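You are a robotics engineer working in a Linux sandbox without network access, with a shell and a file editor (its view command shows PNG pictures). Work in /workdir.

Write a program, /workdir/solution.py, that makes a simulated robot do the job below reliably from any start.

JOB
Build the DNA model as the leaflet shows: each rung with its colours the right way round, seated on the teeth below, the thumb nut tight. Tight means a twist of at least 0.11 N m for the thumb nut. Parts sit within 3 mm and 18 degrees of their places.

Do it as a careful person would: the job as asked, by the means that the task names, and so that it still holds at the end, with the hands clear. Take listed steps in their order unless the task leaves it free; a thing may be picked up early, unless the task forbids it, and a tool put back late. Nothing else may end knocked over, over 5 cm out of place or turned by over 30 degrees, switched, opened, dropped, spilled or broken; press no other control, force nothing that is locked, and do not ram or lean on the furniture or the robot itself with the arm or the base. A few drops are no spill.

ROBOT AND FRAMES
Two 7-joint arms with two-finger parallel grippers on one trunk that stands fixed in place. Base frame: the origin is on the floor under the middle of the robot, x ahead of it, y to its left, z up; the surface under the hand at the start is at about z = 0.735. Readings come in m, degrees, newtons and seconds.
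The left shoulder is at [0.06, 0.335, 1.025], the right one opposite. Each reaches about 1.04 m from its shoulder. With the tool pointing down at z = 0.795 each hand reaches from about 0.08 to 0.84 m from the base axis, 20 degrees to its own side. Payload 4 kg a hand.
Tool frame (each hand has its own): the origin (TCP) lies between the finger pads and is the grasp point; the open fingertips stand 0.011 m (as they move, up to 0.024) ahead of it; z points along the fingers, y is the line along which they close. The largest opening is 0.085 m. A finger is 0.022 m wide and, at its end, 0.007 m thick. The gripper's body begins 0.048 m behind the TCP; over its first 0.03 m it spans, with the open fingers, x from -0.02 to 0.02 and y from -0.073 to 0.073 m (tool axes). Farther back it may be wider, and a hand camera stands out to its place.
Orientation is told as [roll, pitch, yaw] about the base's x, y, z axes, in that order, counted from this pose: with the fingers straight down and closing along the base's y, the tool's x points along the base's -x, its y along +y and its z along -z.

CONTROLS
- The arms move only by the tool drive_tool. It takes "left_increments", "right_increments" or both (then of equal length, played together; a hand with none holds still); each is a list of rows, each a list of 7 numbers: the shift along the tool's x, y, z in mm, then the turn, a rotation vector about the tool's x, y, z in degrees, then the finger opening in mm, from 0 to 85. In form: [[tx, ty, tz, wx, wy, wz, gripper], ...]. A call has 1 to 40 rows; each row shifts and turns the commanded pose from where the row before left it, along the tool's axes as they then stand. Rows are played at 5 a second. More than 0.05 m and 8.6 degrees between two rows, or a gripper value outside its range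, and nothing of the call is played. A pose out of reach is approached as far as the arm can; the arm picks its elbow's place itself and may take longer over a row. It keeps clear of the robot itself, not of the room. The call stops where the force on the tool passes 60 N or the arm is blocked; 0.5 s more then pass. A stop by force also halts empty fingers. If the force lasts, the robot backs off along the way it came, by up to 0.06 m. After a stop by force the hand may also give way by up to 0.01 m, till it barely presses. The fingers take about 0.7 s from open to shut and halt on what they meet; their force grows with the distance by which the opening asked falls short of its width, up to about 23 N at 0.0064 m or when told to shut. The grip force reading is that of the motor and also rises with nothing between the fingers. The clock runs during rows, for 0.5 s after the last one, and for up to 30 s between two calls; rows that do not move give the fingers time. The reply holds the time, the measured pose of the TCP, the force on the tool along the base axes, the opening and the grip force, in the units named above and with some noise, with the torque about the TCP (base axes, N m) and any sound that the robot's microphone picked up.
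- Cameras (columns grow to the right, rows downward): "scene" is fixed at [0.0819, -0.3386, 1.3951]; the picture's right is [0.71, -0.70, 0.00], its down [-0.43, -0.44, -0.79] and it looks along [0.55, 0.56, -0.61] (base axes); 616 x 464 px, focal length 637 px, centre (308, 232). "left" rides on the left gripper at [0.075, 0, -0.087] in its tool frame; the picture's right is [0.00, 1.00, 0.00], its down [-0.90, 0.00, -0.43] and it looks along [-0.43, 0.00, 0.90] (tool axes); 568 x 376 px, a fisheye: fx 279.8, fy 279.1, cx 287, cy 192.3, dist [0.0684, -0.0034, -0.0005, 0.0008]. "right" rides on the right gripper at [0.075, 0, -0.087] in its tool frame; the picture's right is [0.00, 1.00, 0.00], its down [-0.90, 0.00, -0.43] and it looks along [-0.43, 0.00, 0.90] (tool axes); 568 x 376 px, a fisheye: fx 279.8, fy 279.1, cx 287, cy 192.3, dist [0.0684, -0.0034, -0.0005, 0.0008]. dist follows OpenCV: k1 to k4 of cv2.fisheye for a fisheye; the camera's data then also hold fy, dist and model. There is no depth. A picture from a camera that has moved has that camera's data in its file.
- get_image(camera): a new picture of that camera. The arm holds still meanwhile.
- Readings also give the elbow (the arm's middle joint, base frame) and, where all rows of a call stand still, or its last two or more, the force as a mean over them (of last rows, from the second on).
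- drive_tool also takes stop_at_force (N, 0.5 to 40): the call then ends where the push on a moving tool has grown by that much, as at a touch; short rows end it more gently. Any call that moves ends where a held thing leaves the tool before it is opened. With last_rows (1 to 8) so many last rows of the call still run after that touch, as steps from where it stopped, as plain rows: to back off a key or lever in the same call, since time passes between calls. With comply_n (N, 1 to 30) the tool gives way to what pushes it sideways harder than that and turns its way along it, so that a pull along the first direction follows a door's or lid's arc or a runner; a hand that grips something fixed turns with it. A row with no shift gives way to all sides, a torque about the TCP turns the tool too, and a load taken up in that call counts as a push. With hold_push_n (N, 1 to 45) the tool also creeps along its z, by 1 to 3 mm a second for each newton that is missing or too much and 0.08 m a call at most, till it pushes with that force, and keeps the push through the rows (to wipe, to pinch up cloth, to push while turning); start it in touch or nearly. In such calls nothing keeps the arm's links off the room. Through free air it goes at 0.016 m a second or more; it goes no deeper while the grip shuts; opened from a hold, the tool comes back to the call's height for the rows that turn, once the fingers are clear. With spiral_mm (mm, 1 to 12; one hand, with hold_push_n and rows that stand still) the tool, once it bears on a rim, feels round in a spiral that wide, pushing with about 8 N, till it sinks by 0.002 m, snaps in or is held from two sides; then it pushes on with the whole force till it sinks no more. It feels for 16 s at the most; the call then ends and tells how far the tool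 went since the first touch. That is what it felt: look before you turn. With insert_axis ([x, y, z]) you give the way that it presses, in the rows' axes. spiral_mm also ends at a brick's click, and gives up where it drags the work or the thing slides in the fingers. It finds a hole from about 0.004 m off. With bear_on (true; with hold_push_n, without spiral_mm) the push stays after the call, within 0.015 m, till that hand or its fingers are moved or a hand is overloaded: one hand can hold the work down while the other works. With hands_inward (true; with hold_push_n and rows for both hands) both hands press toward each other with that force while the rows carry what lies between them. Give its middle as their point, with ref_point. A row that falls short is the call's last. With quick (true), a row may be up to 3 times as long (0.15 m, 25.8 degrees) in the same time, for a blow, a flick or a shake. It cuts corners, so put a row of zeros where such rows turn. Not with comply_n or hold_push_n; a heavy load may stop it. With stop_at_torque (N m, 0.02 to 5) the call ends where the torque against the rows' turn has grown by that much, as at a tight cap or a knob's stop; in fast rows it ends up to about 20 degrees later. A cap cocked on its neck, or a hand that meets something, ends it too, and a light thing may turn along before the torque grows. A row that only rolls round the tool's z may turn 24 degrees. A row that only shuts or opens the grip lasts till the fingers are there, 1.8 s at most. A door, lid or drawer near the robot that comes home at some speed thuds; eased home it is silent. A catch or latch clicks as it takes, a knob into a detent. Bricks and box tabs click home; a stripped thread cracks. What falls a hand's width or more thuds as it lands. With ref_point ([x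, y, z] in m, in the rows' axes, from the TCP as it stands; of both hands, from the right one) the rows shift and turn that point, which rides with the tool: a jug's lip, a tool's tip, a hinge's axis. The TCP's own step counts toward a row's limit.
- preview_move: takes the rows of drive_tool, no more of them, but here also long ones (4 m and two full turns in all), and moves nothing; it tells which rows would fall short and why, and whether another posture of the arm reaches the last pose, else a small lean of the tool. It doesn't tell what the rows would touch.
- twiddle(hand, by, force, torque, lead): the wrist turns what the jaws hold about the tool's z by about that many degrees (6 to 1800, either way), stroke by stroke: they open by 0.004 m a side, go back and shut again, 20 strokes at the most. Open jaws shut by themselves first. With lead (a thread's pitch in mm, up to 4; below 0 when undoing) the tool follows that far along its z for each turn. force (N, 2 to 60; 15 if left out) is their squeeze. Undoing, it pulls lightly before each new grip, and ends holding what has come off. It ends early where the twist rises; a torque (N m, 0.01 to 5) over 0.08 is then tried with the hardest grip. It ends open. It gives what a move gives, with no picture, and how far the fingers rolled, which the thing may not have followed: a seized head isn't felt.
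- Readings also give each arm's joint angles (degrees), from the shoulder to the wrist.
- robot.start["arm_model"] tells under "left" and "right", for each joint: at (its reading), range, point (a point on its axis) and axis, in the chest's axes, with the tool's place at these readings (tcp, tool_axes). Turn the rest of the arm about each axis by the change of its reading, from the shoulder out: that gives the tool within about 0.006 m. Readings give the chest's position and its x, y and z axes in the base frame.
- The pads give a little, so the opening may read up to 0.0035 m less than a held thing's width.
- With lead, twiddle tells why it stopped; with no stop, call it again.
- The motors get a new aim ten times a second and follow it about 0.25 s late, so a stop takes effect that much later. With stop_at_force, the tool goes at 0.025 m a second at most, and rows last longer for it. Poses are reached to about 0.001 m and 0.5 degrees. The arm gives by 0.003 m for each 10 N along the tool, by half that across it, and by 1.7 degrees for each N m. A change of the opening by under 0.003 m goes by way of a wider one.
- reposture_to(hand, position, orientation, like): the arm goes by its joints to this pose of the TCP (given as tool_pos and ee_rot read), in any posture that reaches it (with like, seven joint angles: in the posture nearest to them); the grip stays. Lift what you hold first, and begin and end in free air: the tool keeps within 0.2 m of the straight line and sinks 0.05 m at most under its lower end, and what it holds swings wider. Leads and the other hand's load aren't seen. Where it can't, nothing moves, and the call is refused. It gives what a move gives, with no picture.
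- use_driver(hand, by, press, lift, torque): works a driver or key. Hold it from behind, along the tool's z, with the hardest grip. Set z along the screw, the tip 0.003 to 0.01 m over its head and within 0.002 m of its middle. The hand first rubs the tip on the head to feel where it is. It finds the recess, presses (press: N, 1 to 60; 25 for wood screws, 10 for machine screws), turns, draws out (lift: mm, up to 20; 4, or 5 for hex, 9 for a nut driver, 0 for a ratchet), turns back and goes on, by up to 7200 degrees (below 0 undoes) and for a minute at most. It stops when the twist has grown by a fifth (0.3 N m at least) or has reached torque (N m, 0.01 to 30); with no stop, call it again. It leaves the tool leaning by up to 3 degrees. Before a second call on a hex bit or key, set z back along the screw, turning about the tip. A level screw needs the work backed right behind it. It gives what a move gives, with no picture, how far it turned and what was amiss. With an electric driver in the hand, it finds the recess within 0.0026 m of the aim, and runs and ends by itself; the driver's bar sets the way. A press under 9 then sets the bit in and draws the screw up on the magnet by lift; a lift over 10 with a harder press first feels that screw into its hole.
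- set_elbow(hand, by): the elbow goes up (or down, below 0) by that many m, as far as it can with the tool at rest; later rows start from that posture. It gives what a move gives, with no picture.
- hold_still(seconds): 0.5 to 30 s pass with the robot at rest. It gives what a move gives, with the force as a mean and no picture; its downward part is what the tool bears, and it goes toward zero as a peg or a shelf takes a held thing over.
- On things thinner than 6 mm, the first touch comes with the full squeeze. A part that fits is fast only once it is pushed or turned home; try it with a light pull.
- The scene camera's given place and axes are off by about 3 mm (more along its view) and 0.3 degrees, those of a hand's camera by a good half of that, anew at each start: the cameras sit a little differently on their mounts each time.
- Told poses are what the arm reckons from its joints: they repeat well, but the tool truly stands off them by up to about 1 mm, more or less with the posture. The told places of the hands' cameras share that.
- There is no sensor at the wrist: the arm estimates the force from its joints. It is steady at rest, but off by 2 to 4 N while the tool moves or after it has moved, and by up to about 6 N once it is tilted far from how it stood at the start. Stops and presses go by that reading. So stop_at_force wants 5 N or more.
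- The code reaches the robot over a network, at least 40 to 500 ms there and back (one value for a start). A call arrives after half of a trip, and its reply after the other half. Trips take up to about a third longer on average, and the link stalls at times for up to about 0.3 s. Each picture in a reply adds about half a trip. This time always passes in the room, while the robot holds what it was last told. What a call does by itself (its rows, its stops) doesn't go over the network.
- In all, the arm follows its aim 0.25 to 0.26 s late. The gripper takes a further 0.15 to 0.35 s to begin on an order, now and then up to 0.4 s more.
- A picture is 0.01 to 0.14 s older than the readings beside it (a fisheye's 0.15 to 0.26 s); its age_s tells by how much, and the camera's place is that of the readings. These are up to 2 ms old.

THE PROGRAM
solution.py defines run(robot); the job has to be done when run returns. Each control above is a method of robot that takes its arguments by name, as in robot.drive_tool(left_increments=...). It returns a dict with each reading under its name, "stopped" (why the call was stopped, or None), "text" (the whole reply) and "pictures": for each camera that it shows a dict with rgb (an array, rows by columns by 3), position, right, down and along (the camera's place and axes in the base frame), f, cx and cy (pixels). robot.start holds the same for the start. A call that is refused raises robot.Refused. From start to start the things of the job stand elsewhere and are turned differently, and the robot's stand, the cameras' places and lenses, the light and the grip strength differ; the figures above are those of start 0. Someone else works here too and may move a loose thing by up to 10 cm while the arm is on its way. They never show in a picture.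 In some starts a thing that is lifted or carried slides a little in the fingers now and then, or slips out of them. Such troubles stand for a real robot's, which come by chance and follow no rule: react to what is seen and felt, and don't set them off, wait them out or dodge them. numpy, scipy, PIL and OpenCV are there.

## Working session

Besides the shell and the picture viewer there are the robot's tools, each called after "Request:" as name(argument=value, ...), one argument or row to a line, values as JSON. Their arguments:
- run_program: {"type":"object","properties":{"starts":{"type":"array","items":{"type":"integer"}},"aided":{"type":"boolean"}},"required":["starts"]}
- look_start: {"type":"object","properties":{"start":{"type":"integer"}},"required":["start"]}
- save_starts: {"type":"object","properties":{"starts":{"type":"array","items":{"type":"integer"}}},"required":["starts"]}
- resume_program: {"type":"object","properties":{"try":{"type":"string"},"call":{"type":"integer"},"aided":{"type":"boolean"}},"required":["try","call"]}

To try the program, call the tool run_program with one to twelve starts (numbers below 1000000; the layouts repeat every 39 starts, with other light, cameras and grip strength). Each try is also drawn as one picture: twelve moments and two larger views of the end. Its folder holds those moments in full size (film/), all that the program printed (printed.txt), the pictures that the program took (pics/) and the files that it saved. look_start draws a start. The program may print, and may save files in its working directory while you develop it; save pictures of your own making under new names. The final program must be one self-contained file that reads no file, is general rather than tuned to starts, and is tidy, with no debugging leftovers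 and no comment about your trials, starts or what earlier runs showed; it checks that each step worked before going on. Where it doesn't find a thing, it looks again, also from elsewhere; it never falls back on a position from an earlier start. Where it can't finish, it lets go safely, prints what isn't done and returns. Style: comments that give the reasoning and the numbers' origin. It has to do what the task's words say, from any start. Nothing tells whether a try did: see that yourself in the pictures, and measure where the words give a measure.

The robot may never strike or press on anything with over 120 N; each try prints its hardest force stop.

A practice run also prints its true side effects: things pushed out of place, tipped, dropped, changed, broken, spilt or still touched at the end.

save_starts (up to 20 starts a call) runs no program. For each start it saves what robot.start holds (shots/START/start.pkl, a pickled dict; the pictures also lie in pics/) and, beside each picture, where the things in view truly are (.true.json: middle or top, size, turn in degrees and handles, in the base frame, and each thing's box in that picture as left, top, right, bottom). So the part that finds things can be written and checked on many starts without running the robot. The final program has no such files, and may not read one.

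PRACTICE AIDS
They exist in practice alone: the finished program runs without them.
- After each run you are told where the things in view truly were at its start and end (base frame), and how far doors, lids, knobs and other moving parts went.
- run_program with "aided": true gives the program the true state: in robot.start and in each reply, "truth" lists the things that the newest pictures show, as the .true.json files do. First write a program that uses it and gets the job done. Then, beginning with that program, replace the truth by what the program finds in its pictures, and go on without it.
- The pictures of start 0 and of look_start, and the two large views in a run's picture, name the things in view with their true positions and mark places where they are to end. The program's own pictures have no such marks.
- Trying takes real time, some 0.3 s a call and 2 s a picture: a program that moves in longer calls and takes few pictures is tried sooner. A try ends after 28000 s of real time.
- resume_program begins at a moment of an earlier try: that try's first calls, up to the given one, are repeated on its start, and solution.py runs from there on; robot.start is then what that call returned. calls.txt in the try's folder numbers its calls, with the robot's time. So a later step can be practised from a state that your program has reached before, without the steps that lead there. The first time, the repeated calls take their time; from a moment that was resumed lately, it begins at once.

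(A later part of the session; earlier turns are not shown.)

```bash
cd /workdir && cat src/e_hand.py
```

```text
# ---------------------------------------------------------------- the arms

DOWN = np.diag([-1.0, 1.0, -1.0])
# With the TCP this high, the fingers and their load pass 40 mm over the rod.
SAFE_Z = 1.015
# With the TCP this high, a slanting rung still passes 20 mm over all that lies on the table.
LOW_Z = 0.855
# The first six joint angles of a waiting arm with its elbow up and a little outward.
AT_REST = [-98, 40, -108, 108, 37, 87]


class Setback(Exception):
    """A step did not go as meant; the caller makes the hands safe and looks again."""


class OutOfReach(Setback):
    """A part lies where no grip fits."""


def pointing_down(p, camera_side=180.0, lean=0.0):
    """A tool pose with its camera on that bearing, and the wrist leaning that way too."""
    return Pose(p, turn(UP, camera_side) @ turn(Y, lean) @ turn(X, 180))


def between(start, end, shift, swing):
    """Poses from just after start up to end, at most that far apart."""
    spin = Rotation.from_matrix(start.R.T @ end.R).as_rotvec()
    count = max(np.linalg.norm(end.p - start.p) / shift, np.degrees(np.linalg.norm(spin)) / swing)
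    shares = np.linspace(0, 1, int(count) + 2)[1:]
    return [Pose(start.p + s * (end.p - start.p), start.R @ Rotation.from_rotvec(s * spin).as_matrix()) for s in shares]


def along(path, shift, swing):
    return [pose for start, end in zip(path, path[1:]) for pose in between(start, end, shift, swing)]


def rows_for(path, opening):
    steps = [start.inverse() @ end for start, end in zip(path, path[1:])]
    return [[*map(float, 1000 * step.p), *map(float, Rotation.from_matrix(step.R).as_rotvec(degrees=True)),
             float(1000 * opening)] for step in steps]


class Hand:
    """One arm with its gripper and camera."""

    def __init__(self, robot, name):
        self.robot, self.name, self.side = robot, name, 1 if name == "left" else -1
        self.reply = robot.start
        self.opening = 0.085
        self.drift, self.mount_error, self.wood = np.zeros(3), np.zeros(3), np.ones(3)
        model = robot.start["arm_model"][name]
        shoulder, elbow, wrist = np.array(model["point"])[[1, 3, 5]]
        self.shoulder = shoulder + robot.start["chest position"]
        self.links = np.linalg.norm([elbow - shoulder, wrist - elbow, model["tcp"] - wrist], axis=1)
        # Every trip goes by way of home, from where a straight move reaches all that the arm can.
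        self.home = np.array([0.4, 0.12 + 0.25 * self.side, 1.03])
        self.grip_width = 0.0
        self.calibrated = self.parked = False
        self.way_out = []

    def call(self, control, **arguments):
        try:
            return getattr(self.robot, control)(**arguments)
        except self.robot.Refused as refusal:
            raise Setback(f"the robot refused {control}: {refusal}") from refusal

    def read(self, what):
        return np.array(self.reply[f"{self.name}_{what}"])

    @property
    def pose(self):
        """The tool's pose in the frame of the last picture, which the readings miss by up to 1 mm."""
        R = Rotation.from_euler("xyz", self.read("ee_rot"), degrees=True).as_matrix() @ DOWN
        return Pose(self.read("tool_pos") - self.drift, R)

    @property
    def width(self):
        return float(self.read("gripper_width"))

    @property
    def holding(self):
        """The thinnest grip, on a bar, reads over 5 mm."""
        return self.opening == 0 and self.width > 0.003

    def check_grip(self):
        """A part that slides to a thinner place, or leaves the rod between the pads, changes the width by over 3 mm."""
        if not self.holding or abs(self.width - self.grip_width) > 0.003:
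            raise Setback("the part slipped")

    def posture(self, tool, swivel=30):
        """For a tool pose: how far the arm is from its limits (0 at one of them), and joint 7's angle.

        The elbow is taken to stand up and that far outward; the arm likes to hold it at 30 degrees.
        """
        upper, fore, hand = self.links
        wrist = tool.p - hand * tool.R[:, 2]
        span = np.linalg.norm(wrist - self.shoulder)
        ahead = (wrist - self.shoulder) / span
        up = unit(UP - ahead * ahead[2])
        up = np.cos(np.radians(swivel)) * up - np.sin(np.radians(swivel)) * self.side * np.cross(ahead, up)
        c = np.clip((upper ** 2 + span ** 2 - fore ** 2) / (2 * upper * span), -1, 0.9999)
        upper_arm = c * ahead + np.sqrt(1 - c * c) * up
        forearm = wrist - self.shoulder - upper * upper_arm
        hinge = np.cross(forearm, tool.R[:, 2])
        joint5 = angle_between(np.cross(upper_arm, forearm), hinge)
        joint6 = angle_between(forearm, tool.R[:, 2])
        joint7 = wrap(180 + self.side * np.degrees(np.arctan2(hinge @ tool.R[:, 0], hinge @ tool.R[:, 1])))
        # One unit of ease is 0.1 m of reach or 25 degrees of a joint. Joint 6 near 0 locks the wrist.
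        # The last two terms keep the wrist off the other, parked hand and off the trunk.
        ease = min((upper + fore - 0.006 - span) / 0.1, (span - 0.27) / 0.1, (115 - joint6) / 25, (joint6 - 15) / 25,
                   (170 - joint5) / 25, (self.side * (wrist[1] - 0.05) + 0.3) / 0.1, (wrist[0] - 0.14) / 0.1)
        return ease, joint7

    def ease(self, tools):
        """The least ease over these poses. Where it is small, the arm helps itself by swinging its elbow."""
        ease = min(self.posture(tool)[0] for tool in tools)
        if -0.7 < ease < 0.3:
            for swivel in (0, 60):
                ease = max(ease, min(0.3, *(self.posture(tool, swivel)[0] - 0.1 for tool in tools)))
        return ease

    def drawn_in(self, pose):
        """The pose, brought nearer to the shoulder if the arm could else not look from both sides of it."""
        inward = unit((self.shoulder - pose.p) * (1, 1, 0))
        options = []
        for back in (0, 0.02, 0.04, 0.06):
            near = pose.shifted(back * inward)
            options.append((self.ease([near @ Pose(0.04 * Y), near @ Pose(-0.04 * Y)]), near))
            if options[-1][0] > 0.1:
                break
        return max(options, key=lambda option: option[0])[1]

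    def upright(self, place, joint7):
        """The pose that points down at that place with joint 7 at that angle."""
        straight = self.posture(pointing_down(place))[1]
        return pointing_down(place, 180 + self.side * (straight - joint7))

    def home_pose(self):
        return self.upright(self.home, np.clip(self.read("joint angles")[6], -150, 150))

    def can(self, path):
        """Whether the arm itself says that it can follow these poses."""
        rows = rows_for([self.pose] + along([self.pose] + path, 0.5, 100), self.opening)
        return "fall short" not in self.call("preview_move", **{self.name + "_increments": rows})["text"]

    def drive(self, rows, **options):
        """Plays rows; tells whether all of them were played."""
        self.parked = False
        for first in range(0, len(rows), 40):
            self.reply = self.call("drive_tool", **{self.name + "_increments": rows[first:first + 40]}, **options)
            NOW[0] = self.reply["time"]  #dbg
            if self.reply["stopped"]:
                log("stopped", self.name, self.reply["stopped"], eul(self.pose), self.read("force"))  #dbg
                return False
        return True

    def move(self, *path, pace=0.04, rest=0, **options):
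        """Goes through the poses at pace metres a row, and stands still for rest more rows."""
        poses = [self.pose] + along([self.pose, *path], pace, 8)
        return self.drive(rows_for(poses + poses[-1:] * rest, self.opening), **options)

    def go(self, *path, **options):
        """A move that has to arrive."""
        if not self.move(*path, **options):
            raise Setback(f"the {self.name} arm was stopped: {self.reply['stopped']}")
        if np.linalg.norm(self.pose.p - path[-1].p) > 0.008:
            log("short", eul(self.pose), eul(path[-1]), self.read("force"), self.read("joint angles"))  #dbg
            raise Setback(f"the {self.name} arm fell short")

    def set_fingers(self, opening):
        self.opening = opening
        self.move(self.pose)

    def grasp(self):
        self.set_fingers(0)
        self.grip_width = self.width
        log("closed", self.width, self.read("grip_force"), self.read("force"))  #dbg
        if not self.holding:
            raise Setback("the fingers closed on nothing")

    def twist(self):
        """The torque on the tool about the upright. One reading scatters by 0.07 N m, so six are averaged."""
        readings = []
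        for _ in range(6):
            self.reply = self.call("hold_still", seconds=0.5)
            readings.append(self.read("wrist_torque")[2])
        log("twist", round(np.mean(readings), 3), np.array(readings).tolist())  #dbg
        return np.mean(readings)

    def leave(self):
        """Goes back up to the safe height, by the way it came down if there is one."""
        path = [pose for pose in self.way_out if pose.p[2] > self.pose.p[2] - 0.003] or [self.pose.at_height(SAFE_Z)]
        # The first step is a call of its own, so that any push is off before the rest is reckoned.
        if self.pose.p[2] < SAFE_Z - 0.005 and not (self.move(path[0]) and self.move(*path)):
            raise Setback(f"the {self.name} arm was stopped on its way up: {self.reply['stopped']}")
        self.way_out = []

    def route(self, *path):
        """Poses at home that wind joint 7 so that the arm can go on through the path; None if there are none."""
        aim = self.posture(path[0])[1]
        for joint7 in (aim, aim - 360 * np.sign(aim)):
            # Joint 7 ends at 175 degrees, and the arm's own choice of elbow shifts it by up to 20.
            angles = np.clip([self.read("joint angles")[6], joint7], -155, 155)
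            via = [self.upright(self.home, angle) for angle in np.linspace(*angles, 4)]
            if abs(joint7) < 230 and self.can([*via, *path]):
                return via
        return None

    def travel(self, *path, then=(), rest=0):
        """Goes to a path by way of home, in a posture from which it can go on through the poses in then."""
        self.leave()
        via = self.route(*path, *then)
        if via is None:
            log("no route", [eul(p) for p in (*path, *then)], self.read("joint angles"))  #dbg
            raise Setback(f"the {self.name} arm cannot reach {np.round(path[-1].p, 2)}")
        self.way_out = list(path[::-1])
        self.go(*via, *path, rest=rest)

    def park(self):
        """Waits on its own side, at least 0.2 m from wherever the other wrist may go."""
        if self.parked:
            return
        joint7 = float(np.clip(self.read("joint angles")[6], -130, 130))
        rest = self.upright([0.3, 0.05 + 0.5 * self.side, 1.03], joint7)
        self.leave()
        via = self.route(rest)
        if via:
            self.go(*via, rest)
        else:
            # Going by its joints, the tool may sink by 0.05 m on the way.
            self.move(self.pose.at_height(SAFE_Z + 0.07))
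        log("park", self.name, bool(via), self.read("joint angles"))  #dbg
        # With its shoulder or its wrist the other way round, the arm would meet a joint's end over the table.
        if not via or np.abs(self.read("joint angles")[:6] - AT_REST).max() > 100:
            # Joint 6 can only change its sign by way of a pose in line with the forearm.
            for pose in [self.in_line()] * 2 * bool(self.read("joint angles")[5] < 0) + [rest]:
                with suppress(Setback):
                    self.reposture(pose, AT_REST + [joint7])
        if np.linalg.norm(self.pose.p - rest.p) > 0.05:
            raise Setback(f"the {self.name} arm cannot get out of the way")
        self.parked = True

    def in_line(self):
        """The tool's pose with the wrist held straight."""
        tool = self.pose
        wrist = tool.p - self.links[2] * tool.R[:, 2]
        ahead = unit(wrist - self.read("elbow"))
        swing = turn(unit(np.cross(tool.R[:, 2], ahead)), angle_between(tool.R[:, 2], ahead))
        return Pose(wrist + self.links[2] * ahead, swing @ tool.R)

    def reposture(self, pose, like):
        self.reply = self.call("reposture_to", hand=self.name, position=pose.p.tolist(), like=like,
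                               orientation=Rotation.from_matrix(pose.R @ DOWN).as_euler("xyz", degrees=True).tolist())
        log("repostured", self.read("joint angles"), eul(self.pose), self.reply["stopped"])  #dbg

    def picture(self):
        reply = self.robot.get_image(camera=self.name); TRUTH[0] = reply.get("truth"); return reply["pictures"][self.name]  #dbg
        return self.call("get_image", camera=self.name)["pictures"][self.name]

    def look(self):
        view = View(self.picture(), self.width, self.mount_error, self.wood)
        self.drift = self.read("tool_pos") - view.tool.p
        keep(view, self)  #dbg
        return view

    def look_from(self, pose):
        """A picture is up to 0.26 s old, so the arm first stands still for two rows."""
        self.go(pose, rest=2)
        return self.look()

    def look_twice(self, pose, apart=0.07):
        """A stereo pair, from either side of the pose."""
        return [self.look_from(pose @ Pose([0, side * apart / 2, 0])) for side in (1, -1)]

    def calibrate(self):
        """Over the bare front of the table: the wood's colour, and the camera's place on the hand."""
        self.travel(pointing_down([0.32, 0.19 * self.side, SAFE_Z]), rest=2)
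        picture = self.picture()
        self.wood = np.median(picture["rgb"][100:220, 150:420].reshape(-1, 3), axis=0)
        self.mount_error = mount_error(picture, 0.085, self.wood)
        self.calibrated = True
        log("cal", self.name, self.wood, self.mount_error * 1000)  #dbg
        self.park()
```

```bash
cd /workdir && cat src/g_job.py
```

```text
# ---------------------------------------------------------------- the job

# The bore takes the rod from 1.3 mm off. The aim is least sure along the bar, so that is tried first.
POKES = 0.0017 * np.array([(0, 0, 0), (1, 0, 0), (-1, 0, 0), (0, 0.9, 0), (0, -0.9, 0), (2, 0, 0), (-2, 0, 0)])

# Stations (x, distance from the table's middle line, lean) from which every spot is seen at least
# twice, and the heights at which rungs are sought: on table and boards, then also on the clothes.
SURVEYS = ((((0.4, 0.1, 0), (0.34, 0.36, 0), (0.58, 0.27, 10)), (0.753,)),
           (((0.3, 0.15, 0), (0.52, 0.05, 15), (0.56, 0.45, 20)), (0.753, 0.778)))

# The twist that counts as tight, in N m; the lead of the M8 stud; a stroke that keeps joint 7 well within its range.
TIGHT, LEAD, STROKE = 0.11, 0.00125, 140


def screwed(angle):
    """The step of a tool that turns the nut clockwise by that much and follows it down the thread."""
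    return Pose(LEAD * angle / 360 * UP, turn(UP, angle))


class Job:
    """Works in rounds. Each begins with a fresh look at the table, so nothing rests on where things once were."""

    def __init__(self, robot):
        self.hands = [Hand(robot, "left"), Hand(robot, "right")]
        self.hub_model = HubModel()
        self.built = 0
        self.scene = None
        self.threaded = self.tight = False
        self.stand_shift = np.zeros(3)
        self.tried = []
        self.load = None
        self.on_rod = False

    # ------------------------------------------------------------ looking

    def survey(self):
        """Each hand looks over its half of the table. If parts are missing, it looks from more places."""
        for hand in self.hands:
            if not hand.calibrated:
                hand.calibrate()
        views = []
        for stations, heights in SURVEYS:
            for hand in self.hands:
                self.other(hand).park()
                for i, (x, y, lean) in enumerate(stations):
                    pose = pointing_down([x, 0.12 + y * hand.side, 1.03], 180, lean)
                    (hand.go if i else hand.travel)(pose, rest=2)
                    views.append(hand.look())
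            scene = Scene(views, self.built, heights)
            log("survey", COUNT[0], scene.stand and eul(scene.stand), scene.stand and "".join(t.name[0] for t in scene.things))  #dbg
            if scene.stand is not None and len(scene.things) + self.on_rod > NUT_STEP - self.built:
                break
        if scene.stand is None:
            raise Setback("the stand is not to be seen")
        self.scene = scene
        # A part that slips bounces, so it is carried well away from the table's edges and the stand.
        for hand in self.hands:
            hand.home = np.array([scene.front + 0.2, scene.stand.p[1] + 0.25 * hand.side, 1.03])

    def other(self, hand):
        return self.hands[1 - self.hands.index(hand)]

    def examine(self, way):
        """Looks closely at the thing that the way leads to, and returns it as it really lies."""
        thing, views = way.thing, way.hand.look_twice(way.path[1])
        for view in views:
            view.hide(placed(model_parts(self.built)[0 if thing.name == "nut" else 2:], self.scene.stand))
        thing, found = self.measure(views, thing)
        if found < 0.5:
            # It has been moved, or the survey misjudged it: search the two pictures for it.
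            x, y, _ = way.thing.pose.p
            plan = Plan(views, (x - 0.17, x + 0.17), (y - 0.17, y + 0.17))
            near = find_nut(plan) if thing.name == "nut" else find_rungs(plan, (0.753, 0.778))
            known = [other.pose.p for other in self.scene.things if other is not way.thing] + [self.scene.stand.p]
            for other in near:
                if other.name == thing.name and min(np.linalg.norm((other.pose.p - p)[:2]) for p in known) > 0.015:
                    thing, found = self.measure(views, other)
                    break
        log("examine", COUNT[0], thing.name, eul(thing.pose), thing.roll, round(found, 2), ((thing.pose.p - way.thing.pose.p) * 1000).round(1), true_near(thing.pose.p))  #dbg
        if found < 0.5:
            raise Setback("a part is no longer where it was")
        return self.scene.resting(thing)

    def measure(self, views, thing):
        if thing.name == "nut":
            return fit_nut(views, thing.pose.p)
        thing = thing._replace(pose=fit(views, thing.parts, thing.pose, (0.004, 0.004, 0.004, 0, 6, 4))[0])
        thing = thing._replace(roll=self.hub_model.roll(views, thing))
        pose, found = fit(views, thing.parts, thing.pose, (0.002, 0.002, 0.002, 0, 3, 2), reaches=(4, 3, 2, 2))
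        return thing._replace(pose=pose), found

    def in_hand(self, views):
        """The load as it sits in the tool's frame."""
        thing, grip = self.load.thing, self.load.grip
        # The pads centre and square a rung across its bar; the nut's axes may lie any way round.
        freedom = (0.0015, 0.0015, 0.001, 4, 4, 0) if thing.name == "nut" else (0.002, 0.0005, 0.001, 0.5, 4, 4)
        pose, found = fit([view.riding() for view in views], thing.parts, grip.inverse(), freedom)
        log("in hand", COUNT[0], eul(grip @ pose), round(found, 2), true_near((views[-1].tool @ pose).p))  #dbg
        return pose, found

    # ------------------------------------------------------------ taking and setting down

    def choose(self, things, takers, seen_from=None, bonus=0.0):
        """The best way to one of these things: with the grip for fitting if it can be had, else to move it."""
        def ways(thing, hand, grips):
            obstacles = self.scene.obstacles(but=thing)
            for grip, drawback in grips:
                way = way_to(hand, thing, grip, obstacles)
                if way.merit > 0:
                    tool = way.path[-1]
                    repeats = sum(np.linalg.norm(tool.p - old.p) < 0.005 and np.abs(tool.R - old.R).max() < 0.1
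                                  for old in self.tried)
                    at_hand = seen_from is not None and hand is seen_from.hand and alike(way.path[1], seen_from.path[1])
                    yield way._replace(merit=way.merit + bonus * at_hand - 0.3 * repeats - drawback)

        options = [(way.merit, way, True) for thing in things if thing.upright
                   for hand, grip in takers for way in ways(thing, hand, [(grip, 0)])]
        # Moving a thing first costs a round, so it counts 0.5 less; weak grips are for when no other is left.
        for grips, enough in ((moving_grips, 0.15), (tight_grips, -0.7)):
            if not any(merit > enough for merit, _, _ in options):
                options += [(way.merit - 0.5, way, False) for thing in things
                            for hand in self.hands for way in ways(thing, hand, grips(thing))]
        if not options:
            raise OutOfReach("no hand can get at the next part")
        return max(options, key=lambda option: option[0])[1:]

    def take(self, things, takers):
        """Picks up one of the things; tells whether the grip is the one for fitting it."""
        way, direct = self.choose(things, takers)
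        # Each close look may call for another grip; the longer that goes on, the more one at hand is favoured.
        for bonus in (0.05, 0.3, 0.8):
            log("way", way.hand.name, "direct" if direct else "FERRY", round(way.merit, 2), eul(way.thing.pose), eul(way.grip))  #dbg
            hand = way.hand
            self.tried.append(way.path[-1])
            self.approach(hand, way.path, opening_for(way.thing))
            thing = self.examine(way)
            self.tried.pop()
            self.scene.things = [thing if other is way.thing else other for other in self.scene.things]
            seen_from = way
            way, direct = self.choose([thing], takers, seen_from, bonus)
            if way.hand is hand and alike(way.path[1], seen_from.path[1]):
                break
        else:
            raise Setback("the part looks different from every side")
        self.tried.append(way.path[-1])
        log("grip", direct, eul(way.grip))  #dbg
        self.close_on(hand, way.path)
        self.load = way
        self.scene.things = [other for other in self.scene.things if other is not thing]
        return direct

    def approach(self, hand, path, opening):
        """Parks the other hand, and takes this one along the path as far as the pose to look from."""
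        self.other(hand).park()
        hand.opening = opening
        hand.travel(*path[:2], then=path[2:])

    def close_on(self, hand, path):
        entry, hover, above, tool = path
        hand.way_out = [above, hover, entry]
        hand.go(hover, above, pace=0.02)
        hand.go(tool.shifted(0.006 * UP), pace=0.005, stop_at_force=14)
        hand.go(tool, pace=0.003)
        hand.grasp()

    def lift(self):
        hand = self.load.hand
        above, hover, _ = hand.way_out
        hand.go(above, pace=0.006)
        hand.go(hover)
        hand.check_grip()

    def carry(self, *path, then=()):
        """Takes the load by way of home to a path; low, so that it cannot fall far, if nothing tall is in the way."""
        hand = self.load.hand
        via = hand.route(*path, *then)
        if via:
            low = [hand.pose.at_height(max(hand.pose.p[2], LOW_Z))] + [pose.at_height(LOW_Z) for pose in via]
            # To a place on the table it stays low to the end; else it rises at home.
            rest = (via[-1], *path)
            if path[-1].p[2] < LOW_Z:
                low, rest = low + [path[0].at_height(LOW_Z)], path[1:]
            if clear_low(self.scene, [hand.pose] + low, self.load.grip) and hand.can([*low, *rest, *then]):
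                log("carry low")  #dbg
                hand.way_out = []
                hand.go(*low, *rest)
                hand.way_out = list(path[::-1])
                return
        log("carry high")  #dbg
        hand.travel(*path, then=then)

    def hand_over(self, takers):
        """Passes a part that is on its side or back to the other hand, which can then set it down upright."""
        giver, taker = self.load.hand, self.other(self.load.hand)
        left, right = self.hands
        self.carry(giver.home_pose())
        for grip, paths in meetings(self.scene, self.load, taker)[:12]:
            if all(hand.route(*path) for hand, path in paths.items()):
                break
        else:
            raise Setback("the hands cannot meet")
        upright = self.load.thing._replace(roll=0)
        way = way_to_free_table(self.scene, taker, upright, grip, takers)
        log("meet", eul(grip), [(h.name, eul(p[1])) for h, p in paths.items()])  #dbg
        if way.path is None:
            raise Setback("the table has no room for the part")
        taker.opening = opening_for(upright)
        # They meet near the right hand's home, so that hand comes first and, whatever happens, leaves last.
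        try:
            for hand in (right, left):
                hand.travel(paths[hand][0], then=paths[hand][1:])
            giver.go(paths[giver][1], pace=0.02)
            giver.check_grip()
            taker.go(paths[taker][1], pace=0.005, stop_at_force=14)
            log("met", [h.read("joint angles") for h in self.hands], taker.reply["left_force"], taker.reply["right_force"]); taker.look()  #dbg
            taker.grasp()
            self.load = way
            giver.set_fingers(opening_for(upright))
            for hand in (giver, taker):
                hand.go(paths[hand][0], pace=0.02)
        finally:
            left.travel(left.home_pose())
        giver.park()

    def set_down(self, takers):
        """Sets the load on free table or, where there is none, back where it came from."""
        _, hand, thing, grip, path = self.load
        entry, hover, above, tool = way_to_free_table(self.scene, hand, thing, grip, takers).path or path
        log("set down", eul(tool @ grip.inverse()), eul(tool))  #dbg
        self.carry(entry, hover, above, then=[tool])
        hand.go(tool.shifted(0.008 * UP), pace=0.006)
        hand.move(tool, pace=0.002, stop_at_force=14)
        log("down", eul(tool.inverse() @ hand.pose), hand.read("force"))  #dbg
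        self.load = None
        hand.set_fingers(opening_for(thing))
        hand.go(hand.pose @ Pose(-0.025 * UP), pace=0.006)

    # ------------------------------------------------------------ at the rod

    def sight(self):
        """Over the rod: where the load has to go, and how it sits in the hand."""
        _, hand, thing, grip, _ = self.load
        _, over = over_rod(hand, goal_for(self.scene.stand, self.built) @ grip)
        views = hand.look_twice(over, apart=0.08)
        held, found = self.in_hand(views)
        slid = grip @ held
        hand.check_grip()
        if found < 0.4 or np.linalg.norm(slid.p) > 0.004 or slid.tilt > 8:
            raise Setback("the part has slid in the fingers")
        for view in views:
            view.hide(placed(thing.parts, view.tool @ held))
        return goal_for(self.find_rod(views), self.built), held

    def find_rod(self, views):
        """The stand's pose, with its place taken from the top of the rod, where it matters."""
        parts = model_parts(self.built)
        stand, found = fit(views, parts, self.scene.stand, (0.004, 0.004, 0.001, 0.3, 0.3, 3))
        top = [part for part in parts if part.corners[:, 2].max() > ROD_H - 0.04]
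        rod, _ = fit(views, top, stand, (0.001, 0.001, 0.001, 0, 0, 0), reaches=(3, 2, 2))
        log("rod", COUNT[0], eul(stand), round(found, 2), (rod.apply(ROD_H * UP) * 1000).round(1), round(_, 2))  #dbg
        if found < 0.4:
            raise Setback("the stand is no longer where it was")
        turned = abs(wrap(stand.heading - self.scene.stand.heading)) > 6
        self.scene.stand = level(rod.apply(ROD_H * UP) - ROD_H * UP, (stand if turned else self.scene.stand).heading)
        return self.scene.stand

    def come_down_to(self, hand, tool):
        """The arm sticks by up to 0.7 mm when it reverses, so the aim is trimmed in steps that all go down."""
        for height in (0.007, 0.003, 0):
            hand.go(tool.shifted(height * UP), pace=0.01)

    def find_hole(self):
        """Brings the load's bore over the rod's end and 4 to 6 mm down it; returns the tool's pose at the seat."""
        _, hand, thing, grip, _ = self.load
        seated = goal_for(self.scene.stand, self.built) @ grip
        entry, top = over_rod(hand, seated)[0], seated.at_height(SAFE_Z - 0.022)
        self.carry(entry, then=[top, seated])
        hand.way_out = [top, entry]
        under, depth = (NUT_H / 2, 0.007) if thing.name == "nut" else (HUB_UNDER, 0.008)
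        for _ in range(2):
            goal, held = self.sight()
            for poke in POKES:
                seated = goal.shifted(level((0, 0, 0), hand.pose.heading).apply(poke)) @ held.inverse()
                rise = self.scene.stand.p[2] + ROD_H + under + 0.002 - goal.p[2]
                self.come_down_to(hand, seated.shifted(rise * UP))
< truncated lines 288-312 >
... slide down the rod")
                hand.move(hand.pose.shifted(0.004 * UP))
        hand.go(seated.shifted(-0.0005 * UP), pace=0.002, rest=1)
        log("seated", ((hand.pose.p - seated.p) * 1000).round(1), hand.read("force"))  #dbg
        self.load = None
        hand.set_fingers(0.04)
        entry, hover, above, _ = path_at_rod(hand, seated)
        hand.way_out = [above, hover, entry]
        hand.go(above, hover, pace=0.015)

    def check_seat(self, takers, hand=None):
        """Looks at the newest rung. If it rides on the teeth or is turned, takes it again and reseats it."""
        for _ in range(6):
            goal = Thing(name_for(self.built), goal_for(self.scene.stand, self.built))
            rung = self.top_rung(hand.look_twice(hand.pose), goal) if hand else None
            if rung is None:
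                rung = self.search_rod(*takers[0], goal)
            off = goal_for(self.scene.stand, self.built).inverse() @ rung.pose
            log("check", COUNT[0], eul(off), true_near(rung.pose.p))  #dbg
            # A rung that rides on the teeth stands 3.6 mm high.
            if off.p[2] < 0.0014 and abs(off.heading) < 9:
                self.built += 1
                self.on_rod = False
                return
            hand = self.reseat(rung, goal)
        raise Setback("the rung does not seat")

    def search_rod(self, hand, grip, goal):
        """Looks for a rung on the rod, from the top down: it may hang where the stud ends."""
        for height in (ROD_TOP - STUD_H + HUB_UNDER, goal.pose.p[2]):
            place = goal._replace(pose=goal.pose.at_height(height))
            self.approach(hand, path_at_rod(hand, place.pose @ grip)[:2], 0.04)
            rung = self.top_rung(hand.look_twice(hand.pose), place)
            if rung:
                return rung
        self.on_rod = False
        raise Setback("the rung is not on the rod")

    def top_rung(self, views, goal):
        """The rung over the finished ones, at whatever heading it has; None if there is none."""
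        below = placed(model_parts(self.built), self.scene.stand, colour=None)
        parts = [part._replace(layer=self.built) for part in goal.parts]
        fits = []
        for angle in (0, *range(15, 360, 15)):
            fits.append(fit(views, parts, goal.pose @ level((0, 0, 0), angle), (0.002, 0.002, 0.003, 0.5, 1, 8), below))
            if fits[0][1] > 0.7:
                break
        pose, found = max(fits, key=lambda pair: pair[1])
        log("top", round(found, 2), len(fits))  #dbg
        if found < 0.5 or pose.p[2] < goal.pose.p[2] - PITCH / 2:
            return None
        for view in views:
            view.hide(placed(parts, pose))
        self.find_rod(views)
        return goal._replace(pose=pose)

    def reseat(self, rung, goal):
        """Lifts the newest rung off the teeth, turns it towards its heading as far as a hand can, and lowers it."""
        # A longer swing could take the wrist through its lock.
        swing = np.clip(wrap(goal.pose.heading - rung.pose.heading), -65, 65)
        for share in (1, 0.5, 0.25):
            end = level(goal.pose.p, rung.pose.heading + share * swing)
            sweep = [rung.pose] + between(rung.pose, end, 1, 15)
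            ease, hand, grip = max(((hand.ease([pose @ grip for pose in sweep]), hand, grip)
                                    for hand in self.hands for grip in RUNG_GRIPS), key=lambda option: option[0])
            if ease > 0:
                break
        path = path_at_rod(hand, rung.pose @ grip)
        self.approach(hand, path, 0.04)
        self.close_on(hand, path)
        height = max(goal.pose.p[2] + 0.009, rung.pose.p[2] + 0.003)
        hand.go(*[pose.at_height(height) @ grip for pose in sweep], pace=0.005)
        self.lower(hand, end @ grip)
        return hand

    def move_stand(self, shift):
        """Carries the stand by the top of its rod, 5 mm above the table."""
        log("move stand", eul(self.scene.stand), shift)  #dbg
        # The pads reach 18 mm down the rod, but stay 2 mm above the teeth of the newest rung.
        depth = min(0.018, ROD_H - SEAT_H - self.built * PITCH - 0.006)
        before, options = self.scene.stand, []
        for hand, side in product(self.hands, range(0, 360, 15)):
            path = path_at_rod(hand, level(before.apply(ROD_H * UP)) @ grip_at(0, side, LEAN, depth))
            options.append((hand.ease(path + [path[-1].shifted(shift)]), hand, path))
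        _, hand, path = max(options, key=lambda option: option[0])
        self.approach(hand, path, 0.047)
        stand = self.find_rod(hand.look_twice(path[1]))
        self.close_on(hand, path_at_rod(hand, path[-1].shifted(stand.p - before.p)))
        start = hand.pose
        hand.move(start.shifted(0.005 * UP), pace=0.004)
        hand.move(start.shifted(shift + 0.005 * UP), pace=0.004, stop_at_force=12)
        self.stand_shift += (hand.pose.p - start.p) * (1, 1, 0)
        hand.way_out = [hand.pose.shifted(0.055 * UP)]
        hand.go(hand.pose.at_height(start.p[2]), pace=0.002, rest=2)
        hand.set_fingers(0.047)

    # ------------------------------------------------------------ the nut

    def set_nut(self):
        """Sets the held nut on the stud, which it slips over by 4.5 mm before the thread takes."""
        _, hand, nut, grip, _ = self.load
        self.load = self.load._replace(grip=best_side(hand, goal_for(self.scene.stand, NUT_STEP), grip))
        self.find_hole()
        self.load = None
        hand.set_fingers(opening_for(nut))
        hand.go(hand.pose.shifted(0.03 * UP), pace=0.01)

    def turn_nut_over(self, hand, grip, pose):
        """Lifts the loose nut off the stud and has the other hand set it on the table the other way up."""
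        path = path_at_rod(hand, pose @ grip)
        self.close_on(hand, path)
        self.load = Way(0, hand, Thing("nut", pose, 180), NUT_GRIPS[0], path)
        self.lift()
        self.on_rod = False
        takers = self.takers()
        self.hand_over(takers)
        self.set_down(takers)

    def hold_base(self, hand):
        """Presses on the base's rim with shut fingers; the light stand would else turn with the nut."""
        entry, out, over, tool = way_to_base(self.scene, hand)
        hand.opening = 0
        hand.travel(entry, out, then=[tool])
        hand.way_out = [over, out, entry]
        hand.go(over, pace=0.01, stop_at_force=12)
        hand.go(tool.shifted(-0.002 * UP), pace=0.002)
        # 20 N on the rim holds about twice the twist at which the pads slip on the nut.
        hand.move(hand.pose, rest=6, hold_push_n=20, bear_on=True, insert_axis=(-UP @ tool.R).tolist())
        log("hold base", eul(tool), ((hand.pose.p - tool.p) * 1000).round(1), hand.read("force"))  #dbg
        if hand.pose.p[2] < tool.p[2] - 0.003:
            raise Setback("the holding hand missed the stand's base")

    def nut_on_rod(self, hand, grip):
        """Looks at the nut on the stud; returns its pose, and how far it still is from the teeth."""
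        goal = goal_for(self.scene.stand, NUT_STEP)
        views = hand.look_twice(path_at_rod(hand, goal @ grip)[1])
        pose, found = fit(views, NUT_PARTS, goal.shifted(0.004 * UP), (0.002, 0.002, 0.005, 1, 1, 0))
        if found < 0.5:
            self.on_rod = self.threaded = False
            raise Setback("the nut is not on the rod")
        for view in views:
            view.hide(placed(NUT_PARTS, pose))
        gap = pose.p[2] - goal_for(self.find_rod(views), NUT_STEP).p[2]
        log("nut", COUNT[0], eul(pose), round(found, 2), "gap", round(gap * 1000, 1), [(t["name"][:5], t["centre"], t["yaw"]) for t in TRUTH[0] or [] if t["centre"][2] > 0.92 or "stand" in t["name"]])  #dbg
        return level(pose.p), gap

    def turn_nut(self, hand, tool):
        """Gives the nut up to six strokes; tells whether it has come to be tight."""
        _, hover, above, _ = path_at_rod(hand, tool)
        hand.go(hover, above)
        self.come_down_to(hand, tool)
        start = tool @ Pose(R=turn(UP, -STROKE / 2))
        for _ in range(6):
            hand.go(start)
            hand.grasp()
            # The pads slip on the seated nut at about 0.3 N m, which spares the thread. A long slip
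            # would walk the nut out of them, so the stroke ends as soon as the twist rises.
            hand.move(start @ screwed(STROKE), stop_at_torque=0.18)
            # A stop takes the strain off the wrist; 6 degrees more put it on again.
            hand.move(hand.pose @ screwed(6))
            held = hand.twist()
            turned = wrap(start.heading - hand.pose.heading)
            log("stroke", round(turned), eul(hand.pose), hand.width, hand.read("force"), hand.read("joint angles")[6], hand.reply[self.other(hand).name + "_force"])  #dbg
            hand.set_fingers(0.047)
            # Taking off the reading with open fingers removes its bias; two such means differ by 0.04 N m.
            if held - hand.twist() > TIGHT + 0.07:
                return True
            start = start.shifted(-LEAD * turned / 360 * UP)
        return False

    def tighten(self):
        """Runs the nut down while the other hand holds the base, until it is seen down and felt tight."""
        self.survey()
        _, hand, grip = turner(self.hands, self.scene.stand)
        helper, path = self.other(hand), path_at_rod(hand, goal_for(self.scene.stand, NUT_STEP) @ grip)
        if not self.threaded:
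            # Both its faces look alike, but the thread takes from one only: upside down, the
            # nut drops to the teeth. The right way up it stands 7 mm above them.
            self.approach(hand, path, 0.047)
            nut, gap = self.nut_on_rod(hand, grip)
            if gap < 0.003:
                return self.turn_nut_over(hand, grip, nut)
            self.threaded = True
        hand.park()
        self.hold_base(helper)
        hand.opening = 0.047
        hand.travel(*path[:2])
        nut, gap = self.nut_on_rod(hand, grip)
        # The nut has six turns to go: fifteen full strokes.
        for _ in range(6):
            resisted = self.turn_nut(hand, nut @ grip)
            hand.go((nut @ grip).at_height(hand.pose.p[2]), (nut @ grip).shifted(0.03 * UP), pace=0.01)
            nut, gap = self.nut_on_rod(hand, grip)
            if resisted and gap < 0.002:
                self.tight = True
                return self.withdraw()
        raise Setback("the nut does not run down tight")

    # ------------------------------------------------------------ rounds

    def takers(self):
        """The hands and grips that can fit the next part with ease, or else the one that comes nearest."""
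        options = sorted(fitters(self.hands, self.scene.stand, self.built), key=lambda option: -option[0])
        return [(hand, grip) for ease, hand, grip in options if ease >= min(0.15, options[0][0])]

    def advance(self):
        """One round: fits the next part, or does one thing that has to come before or after that."""
        if self.tight:
            self.survey()
            return self.move_stand(-self.stand_shift + 0.03 * unit(self.stand_shift))
        if self.on_rod:
            return self.tighten() if self.built == NUT_STEP else self.check_seat(self.takers())
        self.survey()
        if stand_ease(self.hands, self.scene.stand, self.built) < 0.08:
            shift = better_place(self.scene, self.hands)
            if shift.any():
                return self.move_stand(shift)
        takers = self.takers()
        things = [thing for thing in self.scene.things if thing.name == name_for(self.built)]
        if not things:
            raise Setback("the next part is not to be seen")
        try:
            direct = self.take(things, takers)
        except OutOfReach:
            # It may have fallen too near the stand, or behind it. Lying on the base, it would only ride along.
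            shift = place_away_from(self.scene, self.hands, things[0])
            on_base = np.linalg.norm((things[0].pose.p - self.scene.stand.p)[:2]) < BASE_R - HUB_R
            if on_base or not shift.any() or np.linalg.norm(self.stand_shift + shift) > 0.13:
                raise
            return self.move_stand(shift)
        self.lift()
        if not direct:
            if self.built < NUT_STEP and abs(self.load.thing.roll) > MOST_ROLL:
                self.hand_over(takers)
            self.set_down(takers)
        elif self.built == NUT_STEP:
            self.set_nut()
        else:
            hand = self.load.hand
            self.lower(hand, self.find_hole())
            self.check_seat(takers, hand)

    def make_safe(self):
        """Sets down what is held, and takes both hands away empty. On the rod, a part is safe as it is."""
        carrier = None
        if self.load and self.load.hand.holding:
            carrier = None if self.on_rod else self.load.hand
        elif self.load and np.linalg.norm((self.load.hand.pose.p - self.scene.stand.p)[:2]) < 0.06:
            # Lost over the stand, it may have fallen onto the rod; the next round looks there.
            self.on_rod = True
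        for hand in self.hands:
            if hand.holding and hand is not carrier:
                hand.set_fingers(0.047)
        if carrier:
            with suppress(Setback):
                self.other(carrier).park()
                self.set_down(self.takers())
            if carrier.holding:
                carrier.set_fingers(0.047)
        self.load = None
        self.withdraw()

    def withdraw(self):
        """The higher hand goes first: it would else be in the way of one that holds the base."""
        for hand in sorted(self.hands, key=lambda hand: -hand.pose.p[2]):
            with suppress(Setback):
                hand.park()

    @property
    def done(self):
        """The stand has to end within 5 cm of where it was."""
        return self.tight and np.linalg.norm(self.stand_shift) < 0.046

    def build(self):
        """Gives each step twelve rounds; returns what stood in the way if it had to give up."""
        rounds, trouble = 0, "the part could not be brought into a good grip"
        while not self.done and rounds < 12:
            built = self.built
            log("=== step", built, "round", rounds, "cpu", round(time.process_time()))  #dbg
            try:
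                self.advance()
            except Setback as setback:
                trouble = str(setback)
                log("SETBACK", trouble)  #dbg
                self.make_safe()
            rounds += 1
            if self.built > built:
                rounds, self.tried = 0, []
        return trouble


def run(robot):
    job = Job(robot)
    trouble = job.build()
    job.withdraw()
    if not job.tight:
        print(f"Not done: {job.built} of {NUT_STEP} rungs are on and the nut is not tight, because {trouble}.")
    elif not job.done:
        print(f"The model is built, but the stand is not back in its place, because {trouble}.")
```

Request:
run_program(
  starts=[0,1,2,3,4,25],
  aided=true,
)

```text
start 0: the program ran to its end; ended at 827 s after 466 calls; force stops 0; side effects: none; picture: runs/027_start0/film.png
truly, at the start (base frame, m): helix stand middle [0.588, 0.179, 0.842], turned 9.0 degrees; green and red rung middle [0.481, 0.541, 0.745], turned -141.0 degrees; blue and yellow rung middle [0.709, 0.5, 0.761], turned -91.0 degrees; green and red rung middle [0.626, 0.014, 0.761], turned -94.0 degrees; blue and yellow rung middle [0.538, 0.378, 0.761], turned -91.0 degrees; blue and yellow rung middle [0.708, 0.376, 0.761], turned -91.0 degrees; green and red rung middle [0.617, -0.11, 0.761], turned -94.0 degrees; blue and yellow rung middle [0.624, 0.501, 0.761], turned -91.0 degrees; green and red rung middle [0.541, 0.02, 0.761], turned -94.0 degrees; green and red rung middle [0.711, 0.007, 0.761], turned -94.0 degrees; blue and yellow rung middle [0.623, 0.377, 0.761], turned -91.0 degrees; green and red rung middle [0.532, -0.104, 0.761], turned -94.0 degrees; thumb nut middle [0.702, -0.116, 0.758], turned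 -94.0 degrees; rung board middle [0.621, -0.048, 0.747], turned -94.0 degrees; folded blue t-shirt middle [0.626, -0.367, 0.766], turned -89.0 degrees; folded green t-shirt middle [0.628, -0.363, 0.745], turned -91.0 degrees
truly, at the end (base frame, m): helix stand middle [0.591, 0.18, 0.842], turned 10.0 degrees; green and red rung middle [0.481, 0.541, 0.745], turned -141.0 degrees; blue and yellow rung middle [0.709, 0.5, 0.761], turned -91.0 degrees; green and red rung middle [0.626, 0.014, 0.761], turned -94.0 degrees; blue and yellow rung middle [0.538, 0.378, 0.761], turned -91.0 degrees; blue and yellow rung middle [0.708, 0.376, 0.761], turned -91.0 degrees; green and red rung middle [0.617, -0.11, 0.761], turned -94.0 degrees; blue and yellow rung middle [0.624, 0.501, 0.761], turned -91.0 degrees; green and red rung middle [0.541, 0.02, 0.761], turned -94.0 degrees; green and red rung middle [0.711, 0.007, 0.761], turned -94.0 degrees; blue and yellow rung middle [0.623, 0.377, 0.761], turned -91.0 degrees; green and red rung middle [0.532, -0.104, 0.761], turned -94.0 degrees; thumb nut middle [0.591, 0.18, 0.943], turned -65.0 degrees; folded blue t-shirt middle [0.626, -0.367, 0.766], turned -89.0 degrees; folded green t-shirt middle [0.628, -0.363, 0.745], turned -91.0 degrees; rung board middle [0.624, 0.439, 0.747], turned -91.0 degrees

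start 1: the program ran to its end; ended at 974 s after 646 calls; force stops 0; side effects: none; picture: runs/027_start1/film.png
truly, at the start (base frame, m): helix stand middle [0.65, 0.141, 0.842], turned 176.0 degrees; green and red rung middle [0.441, 0.454, 0.745], turned 78.0 degrees; blue and yellow rung middle [0.667, 0.45, 0.756], turned 18.0 degrees; green and red rung middle [0.575, -0.028, 0.761], turned -90.0 degrees; blue and yellow rung middle [0.49, 0.308, 0.761], turned -90.0 degrees; blue and yellow rung middle [0.66, 0.308, 0.761], turned -90.0 degrees; green and red rung middle [0.575, -0.152, 0.761], turned -90.0 degrees; blue and yellow rung middle [0.518, 0.454, 0.753], turned -81.0 degrees; green and red rung middle [0.412, 0.0, 0.745], turned 117.0 degrees; green and red rung middle [0.66, -0.028, 0.761], turned -90.0 degrees; blue and yellow rung middle [0.575, 0.308, 0.761], turned -90.0 degrees; green and red rung middle [0.467, -0.217, 0.746], turned 135.0 degrees; thumb nut middle [0.647, -0.123, 0.75], turned 12.0 degrees; rung board middle [0.575, -0.09, 0.747], turned -90.0 degrees; folded blue t-shirt middle [0.575, -0.417, 0.766], turned -89.0 degrees; folded green t-shirt middle [0.578, -0.413, 0.745], turned -91.0 degrees
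truly, at the end (base frame, m): helix stand middle [0.652, 0.142, 0.842], turned 174.0 degrees; green and red rung middle [0.441, 0.454, 0.745], turned 78.0 degrees; blue and yellow rung middle [0.667, 0.45, 0.756], turned 18.0 degrees; green and red rung middle [0.575, -0.028, 0.761], turned -90.0 degrees; blue and yellow rung middle [0.49, 0.308, 0.761], turned -90.0 degrees; blue and yellow rung middle [0.66, 0.308, 0.761], turned -90.0 degrees; green and red rung middle [0.575, -0.152, 0.761], turned -90.0 degrees; blue and yellow rung middle [0.518, 0.454, 0.753], turned -81.0 degrees; green and red rung middle [0.412, 0.0, 0.745], turned 117.0 degrees; green and red rung middle [0.66, -0.028, 0.761], turned -90.0 degrees; blue and yellow rung middle [0.575, 0.308, 0.761], turned -90.0 degrees; green and red rung middle [0.467, -0.217, 0.746], turned 135.0 degrees; thumb nut middle [0.652, 0.142, 0.943], turned -79.0 degrees; folded blue t-shirt middle [0.575, -0.417, 0.766], turned -89.0 degrees; folded green t-shirt middle [0.578, -0.413, 0.745], turned -91.0 degrees; rung board middle [0.575, 0.37, 0.747], turned -90.0 degrees

start 2: the program ran to its end; ended at 794 s after 453 calls; force stops 0; side effects: none; picture: runs/027_start2/film.png
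truly, at the start (base frame, m): helix stand middle [0.573, 0.144, 0.842], turned -20.0 degrees; green and red rung middle [0.479, 0.444, 0.761], turned -90.0 degrees; blue and yellow rung middle [0.69, 0.488, 0.747], turned -31.0 degrees; green and red rung middle [0.573, -0.033, 0.761], turned -91.0 degrees; blue and yellow rung middle [0.48, 0.321, 0.761], turned -90.0 degrees; blue and yellow rung middle [0.691, 0.309, 0.748], turned 88.0 degrees; green and red rung middle [0.595, -0.154, 0.753], turned -98.0 degrees; blue and yellow rung middle [0.564, 0.445, 0.761], turned -90.0 degrees; green and red rung middle [0.441, -0.013, 0.748], turned -1.0 degrees; green and red rung middle [0.658, -0.035, 0.761], turned -91.0 degrees; blue and yellow rung middle [0.565, 0.321, 0.761], turned -90.0 degrees; green and red rung middle [0.407, -0.105, 0.746], turned -121.0 degrees; thumb nut middle [0.693, -0.165, 0.747], turned 2.0 degrees; rung board middle [0.571, -0.095, 0.747], turned -91.0 degrees; rung board middle [0.564, 0.383, 0.747], turned -90.0 degrees; folded blue t-shirt middle [0.576, -0.417, 0.766], turned -89.0 degrees
truly, at the end (base frame, m): helix stand middle [0.575, 0.143, 0.842], turned -22.0 degrees; green and red rung middle [0.479, 0.444, 0.761], turned -90.0 degrees; blue and yellow rung middle [0.69, 0.488, 0.747], turned -31.0 degrees; green and red rung middle [0.573, -0.033, 0.761], turned -91.0 degrees; blue and yellow rung middle [0.48, 0.321, 0.761], turned -90.0 degrees; blue and yellow rung middle [0.691, 0.309, 0.748], turned 88.0 degrees; green and red rung middle [0.595, -0.154, 0.753], turned -98.0 degrees; blue and yellow rung middle [0.564, 0.445, 0.761], turned -90.0 degrees; green and red rung middle [0.441, -0.013, 0.748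], turned -1.0 degrees; green and red rung middle [0.658, -0.035, 0.761], turned -91.0 degrees; blue and yellow rung middle [0.565, 0.321, 0.761], turned -90.0 degrees; green and red rung middle [0.407, -0.105, 0.746], turned -121.0 degrees; thumb nut middle [0.575, 0.143, 0.943], turned 111.0 degrees; folded blue t-shirt middle [0.576, -0.417, 0.766], turned -89.0 degrees; folded green t-shirt middle [0.578, -0.413, 0.745], turned -91.0 degrees; rung board middle [0.564, 0.383, 0.747], turned -90.0 degrees

start 3: the program ran to its end; ended at 646 s after 429 calls; force stops 0; side effects: none; picture: runs/027_start3/film.png
truly, at the start (base frame, m): helix stand middle [0.629, 0.106, 0.842], turned 176.0 degrees; green and red rung middle [0.59, 0.382, 0.761], turned -90.0 degrees; blue and yellow rung middle [0.761, 0.414, 0.753], turned 151.0 degrees; green and red rung middle [0.677, -0.083, 0.761], turned -90.0 degrees; blue and yellow rung middle [0.59, 0.258, 0.761], turned -90.0 degrees; blue and yellow rung middle [0.797, 0.252, 0.751], turned -136.0 degrees; green and red rung middle [0.678, -0.207, 0.761], turned -90.0 degrees; blue and yellow rung middle [0.675, 0.382, 0.761], turned -90.0 degrees; green and red rung middle [0.592, -0.084, 0.761], turned -90.0 degrees; green and red rung middle [0.762, -0.083, 0.761], turned -90.0 degrees; blue and yellow rung middle [0.675, 0.258, 0.761], turned -90.0 degrees; green and red rung middle [0.593, -0.208, 0.761], turned -90.0 degrees; thumb nut middle [0.763, -0.207, 0.758], turned -90.0 degrees; rung board middle [0.675, 0.32, 0.747], turned -90.0 degrees; rung board middle [0.678, -0.145, 0.747], turned -90.0 degrees; folded blue t-shirt middle [0.676, -0.467, 0.766], turned -89.0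 degrees
truly, at the end (base frame, m): helix stand middle [0.633, 0.101, 0.842], turned 168.0 degrees; green and red rung middle [0.59, 0.382, 0.761], turned -90.0 degrees; blue and yellow rung middle [0.761, 0.414, 0.753], turned 151.0 degrees; green and red rung middle [0.677, -0.083, 0.761], turned -90.0 degrees; blue and yellow rung middle [0.59, 0.258, 0.761], turned -90.0 degrees; blue and yellow rung middle [0.797, 0.252, 0.751], turned -136.0 degrees; green and red rung middle [0.678, -0.207, 0.761], turned -90.0 degrees; blue and yellow rung middle [0.675, 0.382, 0.761], turned -90.0 degrees; green and red rung middle [0.592, -0.084, 0.761], turned -90.0 degrees; green and red rung middle [0.762, -0.083, 0.761], turned -90.0 degrees; blue and yellow rung middle [0.675, 0.258, 0.761], turned -90.0 degrees; green and red rung middle [0.593, -0.208, 0.761], turned -90.0 degrees; thumb nut middle [0.633, 0.101, 0.943], turned -67.0 degrees

start 4: the program ran to its end; ended at 1009 s after 560 calls; force stops 0; side effects: none; picture: runs/027_start4/film.png
truly, at the start (base frame, m): helix stand middle [0.486, 0.159, 0.842], turned -170.0 degrees; green and red rung middle [0.49, 0.432, 0.761], turned -90.0 degrees; blue and yellow rung middle [0.68, 0.447, 0.753], turned 148.0 degrees; green and red rung middle [0.589, -0.035, 0.761], turned -89.0 degrees; blue and yellow rung middle [0.49, 0.308, 0.761], turned -90.0 degrees; blue and yellow rung middle [0.66, 0.308, 0.761], turned -90.0 degrees; green and red rung middle [0.592, -0.159, 0.761], turned -89.0 degrees; blue and yellow rung middle [0.575, 0.432, 0.761], turned -90.0 degrees; green and red rung middle [0.461, -0.022, 0.748], turned -143.0 degrees; green and red rung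 middle [0.674, -0.033, 0.761], turned -89.0 degrees; blue and yellow rung middle [0.575, 0.308, 0.761], turned -90.0 degrees; green and red rung middle [0.505, -0.217, 0.752], turned -66.0 degrees; thumb nut middle [0.677, -0.157, 0.758], turned -89.0 degrees; rung board middle [0.575, 0.37, 0.747], turned -90.0 degrees; rung board middle [0.59, -0.097, 0.747], turned -89.0 degrees; helix leaflet middle [0.902, 0.191, 0.868], turned -88.0 degrees
truly, at the end (base frame, m): helix stand middle [0.492, 0.166, 0.842], turned -178.0 degrees; green and red rung middle [0.49, 0.432, 0.761], turned -90.0 degrees; blue and yellow rung middle [0.68, 0.447, 0.753], turned 148.0 degrees; green and red rung middle [0.589, -0.035, 0.761], turned -89.0 degrees; blue and yellow rung middle [0.49, 0.308, 0.761], turned -90.0 degrees; blue and yellow rung middle [0.66, 0.308, 0.761], turned -90.0 degrees; green and red rung middle [0.592, -0.159, 0.761], turned -89.0 degrees; blue and yellow rung middle [0.575, 0.432, 0.761], turned -90.0 degrees; green and red rung middle [0.461, -0.022, 0.748], turned -143.0 degrees; green and red rung middle [0.674, -0.033, 0.761], turned -89.0 degrees; blue and yellow rung middle [0.575, 0.308, 0.761], turned -90.0 degrees; green and red rung middle [0.505, -0.217, 0.752], turned -66.0 degrees; thumb nut middle [0.492, 0.166, 0.943], turned -67.0 degrees; folded blue t-shirt middle [0.575, -0.417, 0.766], turned -89.0 degrees; folded green t-shirt middle [0.578, -0.413, 0.745], turned -91.0 degrees; rung board middle [0.575, 0.37, 0.747], turned -90.0 degrees

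start 25: the program ran to its end; ended at 924 s after 553 calls; force stops 0; side effects: none; picture: runs/027_start25/film.png
truly, at the start (base frame, m): helix stand middle [0.442, 0.084, 0.842], turned 39.0 degrees; green and red rung middle [0.49, 0.401, 0.761], turned -93.0 degrees; blue and yellow rung middle [0.671, 0.434, 0.753], turned -17.0 degrees; green and red rung middle [0.591, -0.089, 0.761], turned -97.0 degrees; blue and yellow rung middle [0.483, 0.277, 0.761], turned -93.0 degrees; blue and yellow rung middle [0.653, 0.268, 0.761], turned -93.0 degrees; green and red rung middle [0.576, -0.213, 0.761], turned -97.0 degrees; blue and yellow rung middle [0.575, 0.396, 0.761], turned -93.0 degrees; green and red rung middle [0.507, -0.079, 0.761], turned -97.0 degrees; green and red rung middle [0.675, -0.1, 0.761], turned -97.0 degrees; blue and yellow rung middle [0.568, 0.272, 0.761], turned -93.0 degrees; green and red rung middle [0.492, -0.202, 0.761], turned -97.0 degrees; thumb nut middle [0.649, -0.204, 0.754], turned 124.0 degrees; rung board middle [0.571, 0.334, 0.747], turned -93.0 degrees; rung board middle [0.584, -0.151, 0.747], turned -97.0 degrees; folded blue t-shirt middle [0.576, -0.467, 0.766], turned -89.0 degrees
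truly, at the end (base frame, m): helix stand middle [0.441, 0.085, 0.842], turned 38.0 degrees; green and red rung middle [0.49, 0.401, 0.761], turned -93.0 degrees; blue and yellow rung middle [0.671, 0.434, 0.753], turned -17.0 degrees; green and red rung middle [0.591, -0.089, 0.761], turned -97.0 degrees; blue and yellow rung middle [0.483, 0.277, 0.761], turned -93.0 degrees; blue and yellow rung middle [0.653, 0.268, 0.761], turned -93.0 degrees; green and red rung middle [0.576, -0.213, 0.761], turned -97.0 degrees; blue and yellow rung middle [0.575, 0.396, 0.761], turned -93.0 degrees; green and red rung middle [0.507, -0.079, 0.761], turned -97.0 degrees; green and red rung middle [0.675, -0.1, 0.761], turned -97.0 degrees; blue and yellow rung middle [0.568, 0.272, 0.761], turned -93.0 degrees; green and red rung middle [0.492, -0.202, 0.761], turned -97.0 degrees; thumb nut middle [0.441, 0.085, 0.943], turned -176.0 degrees; folded blue t-shirt middle [0.576, -0.467, 0.766], turned -89.0 degrees; folded green t-shirt middle [0.578, -0.463, 0.745], turned -91.0 degrees
```

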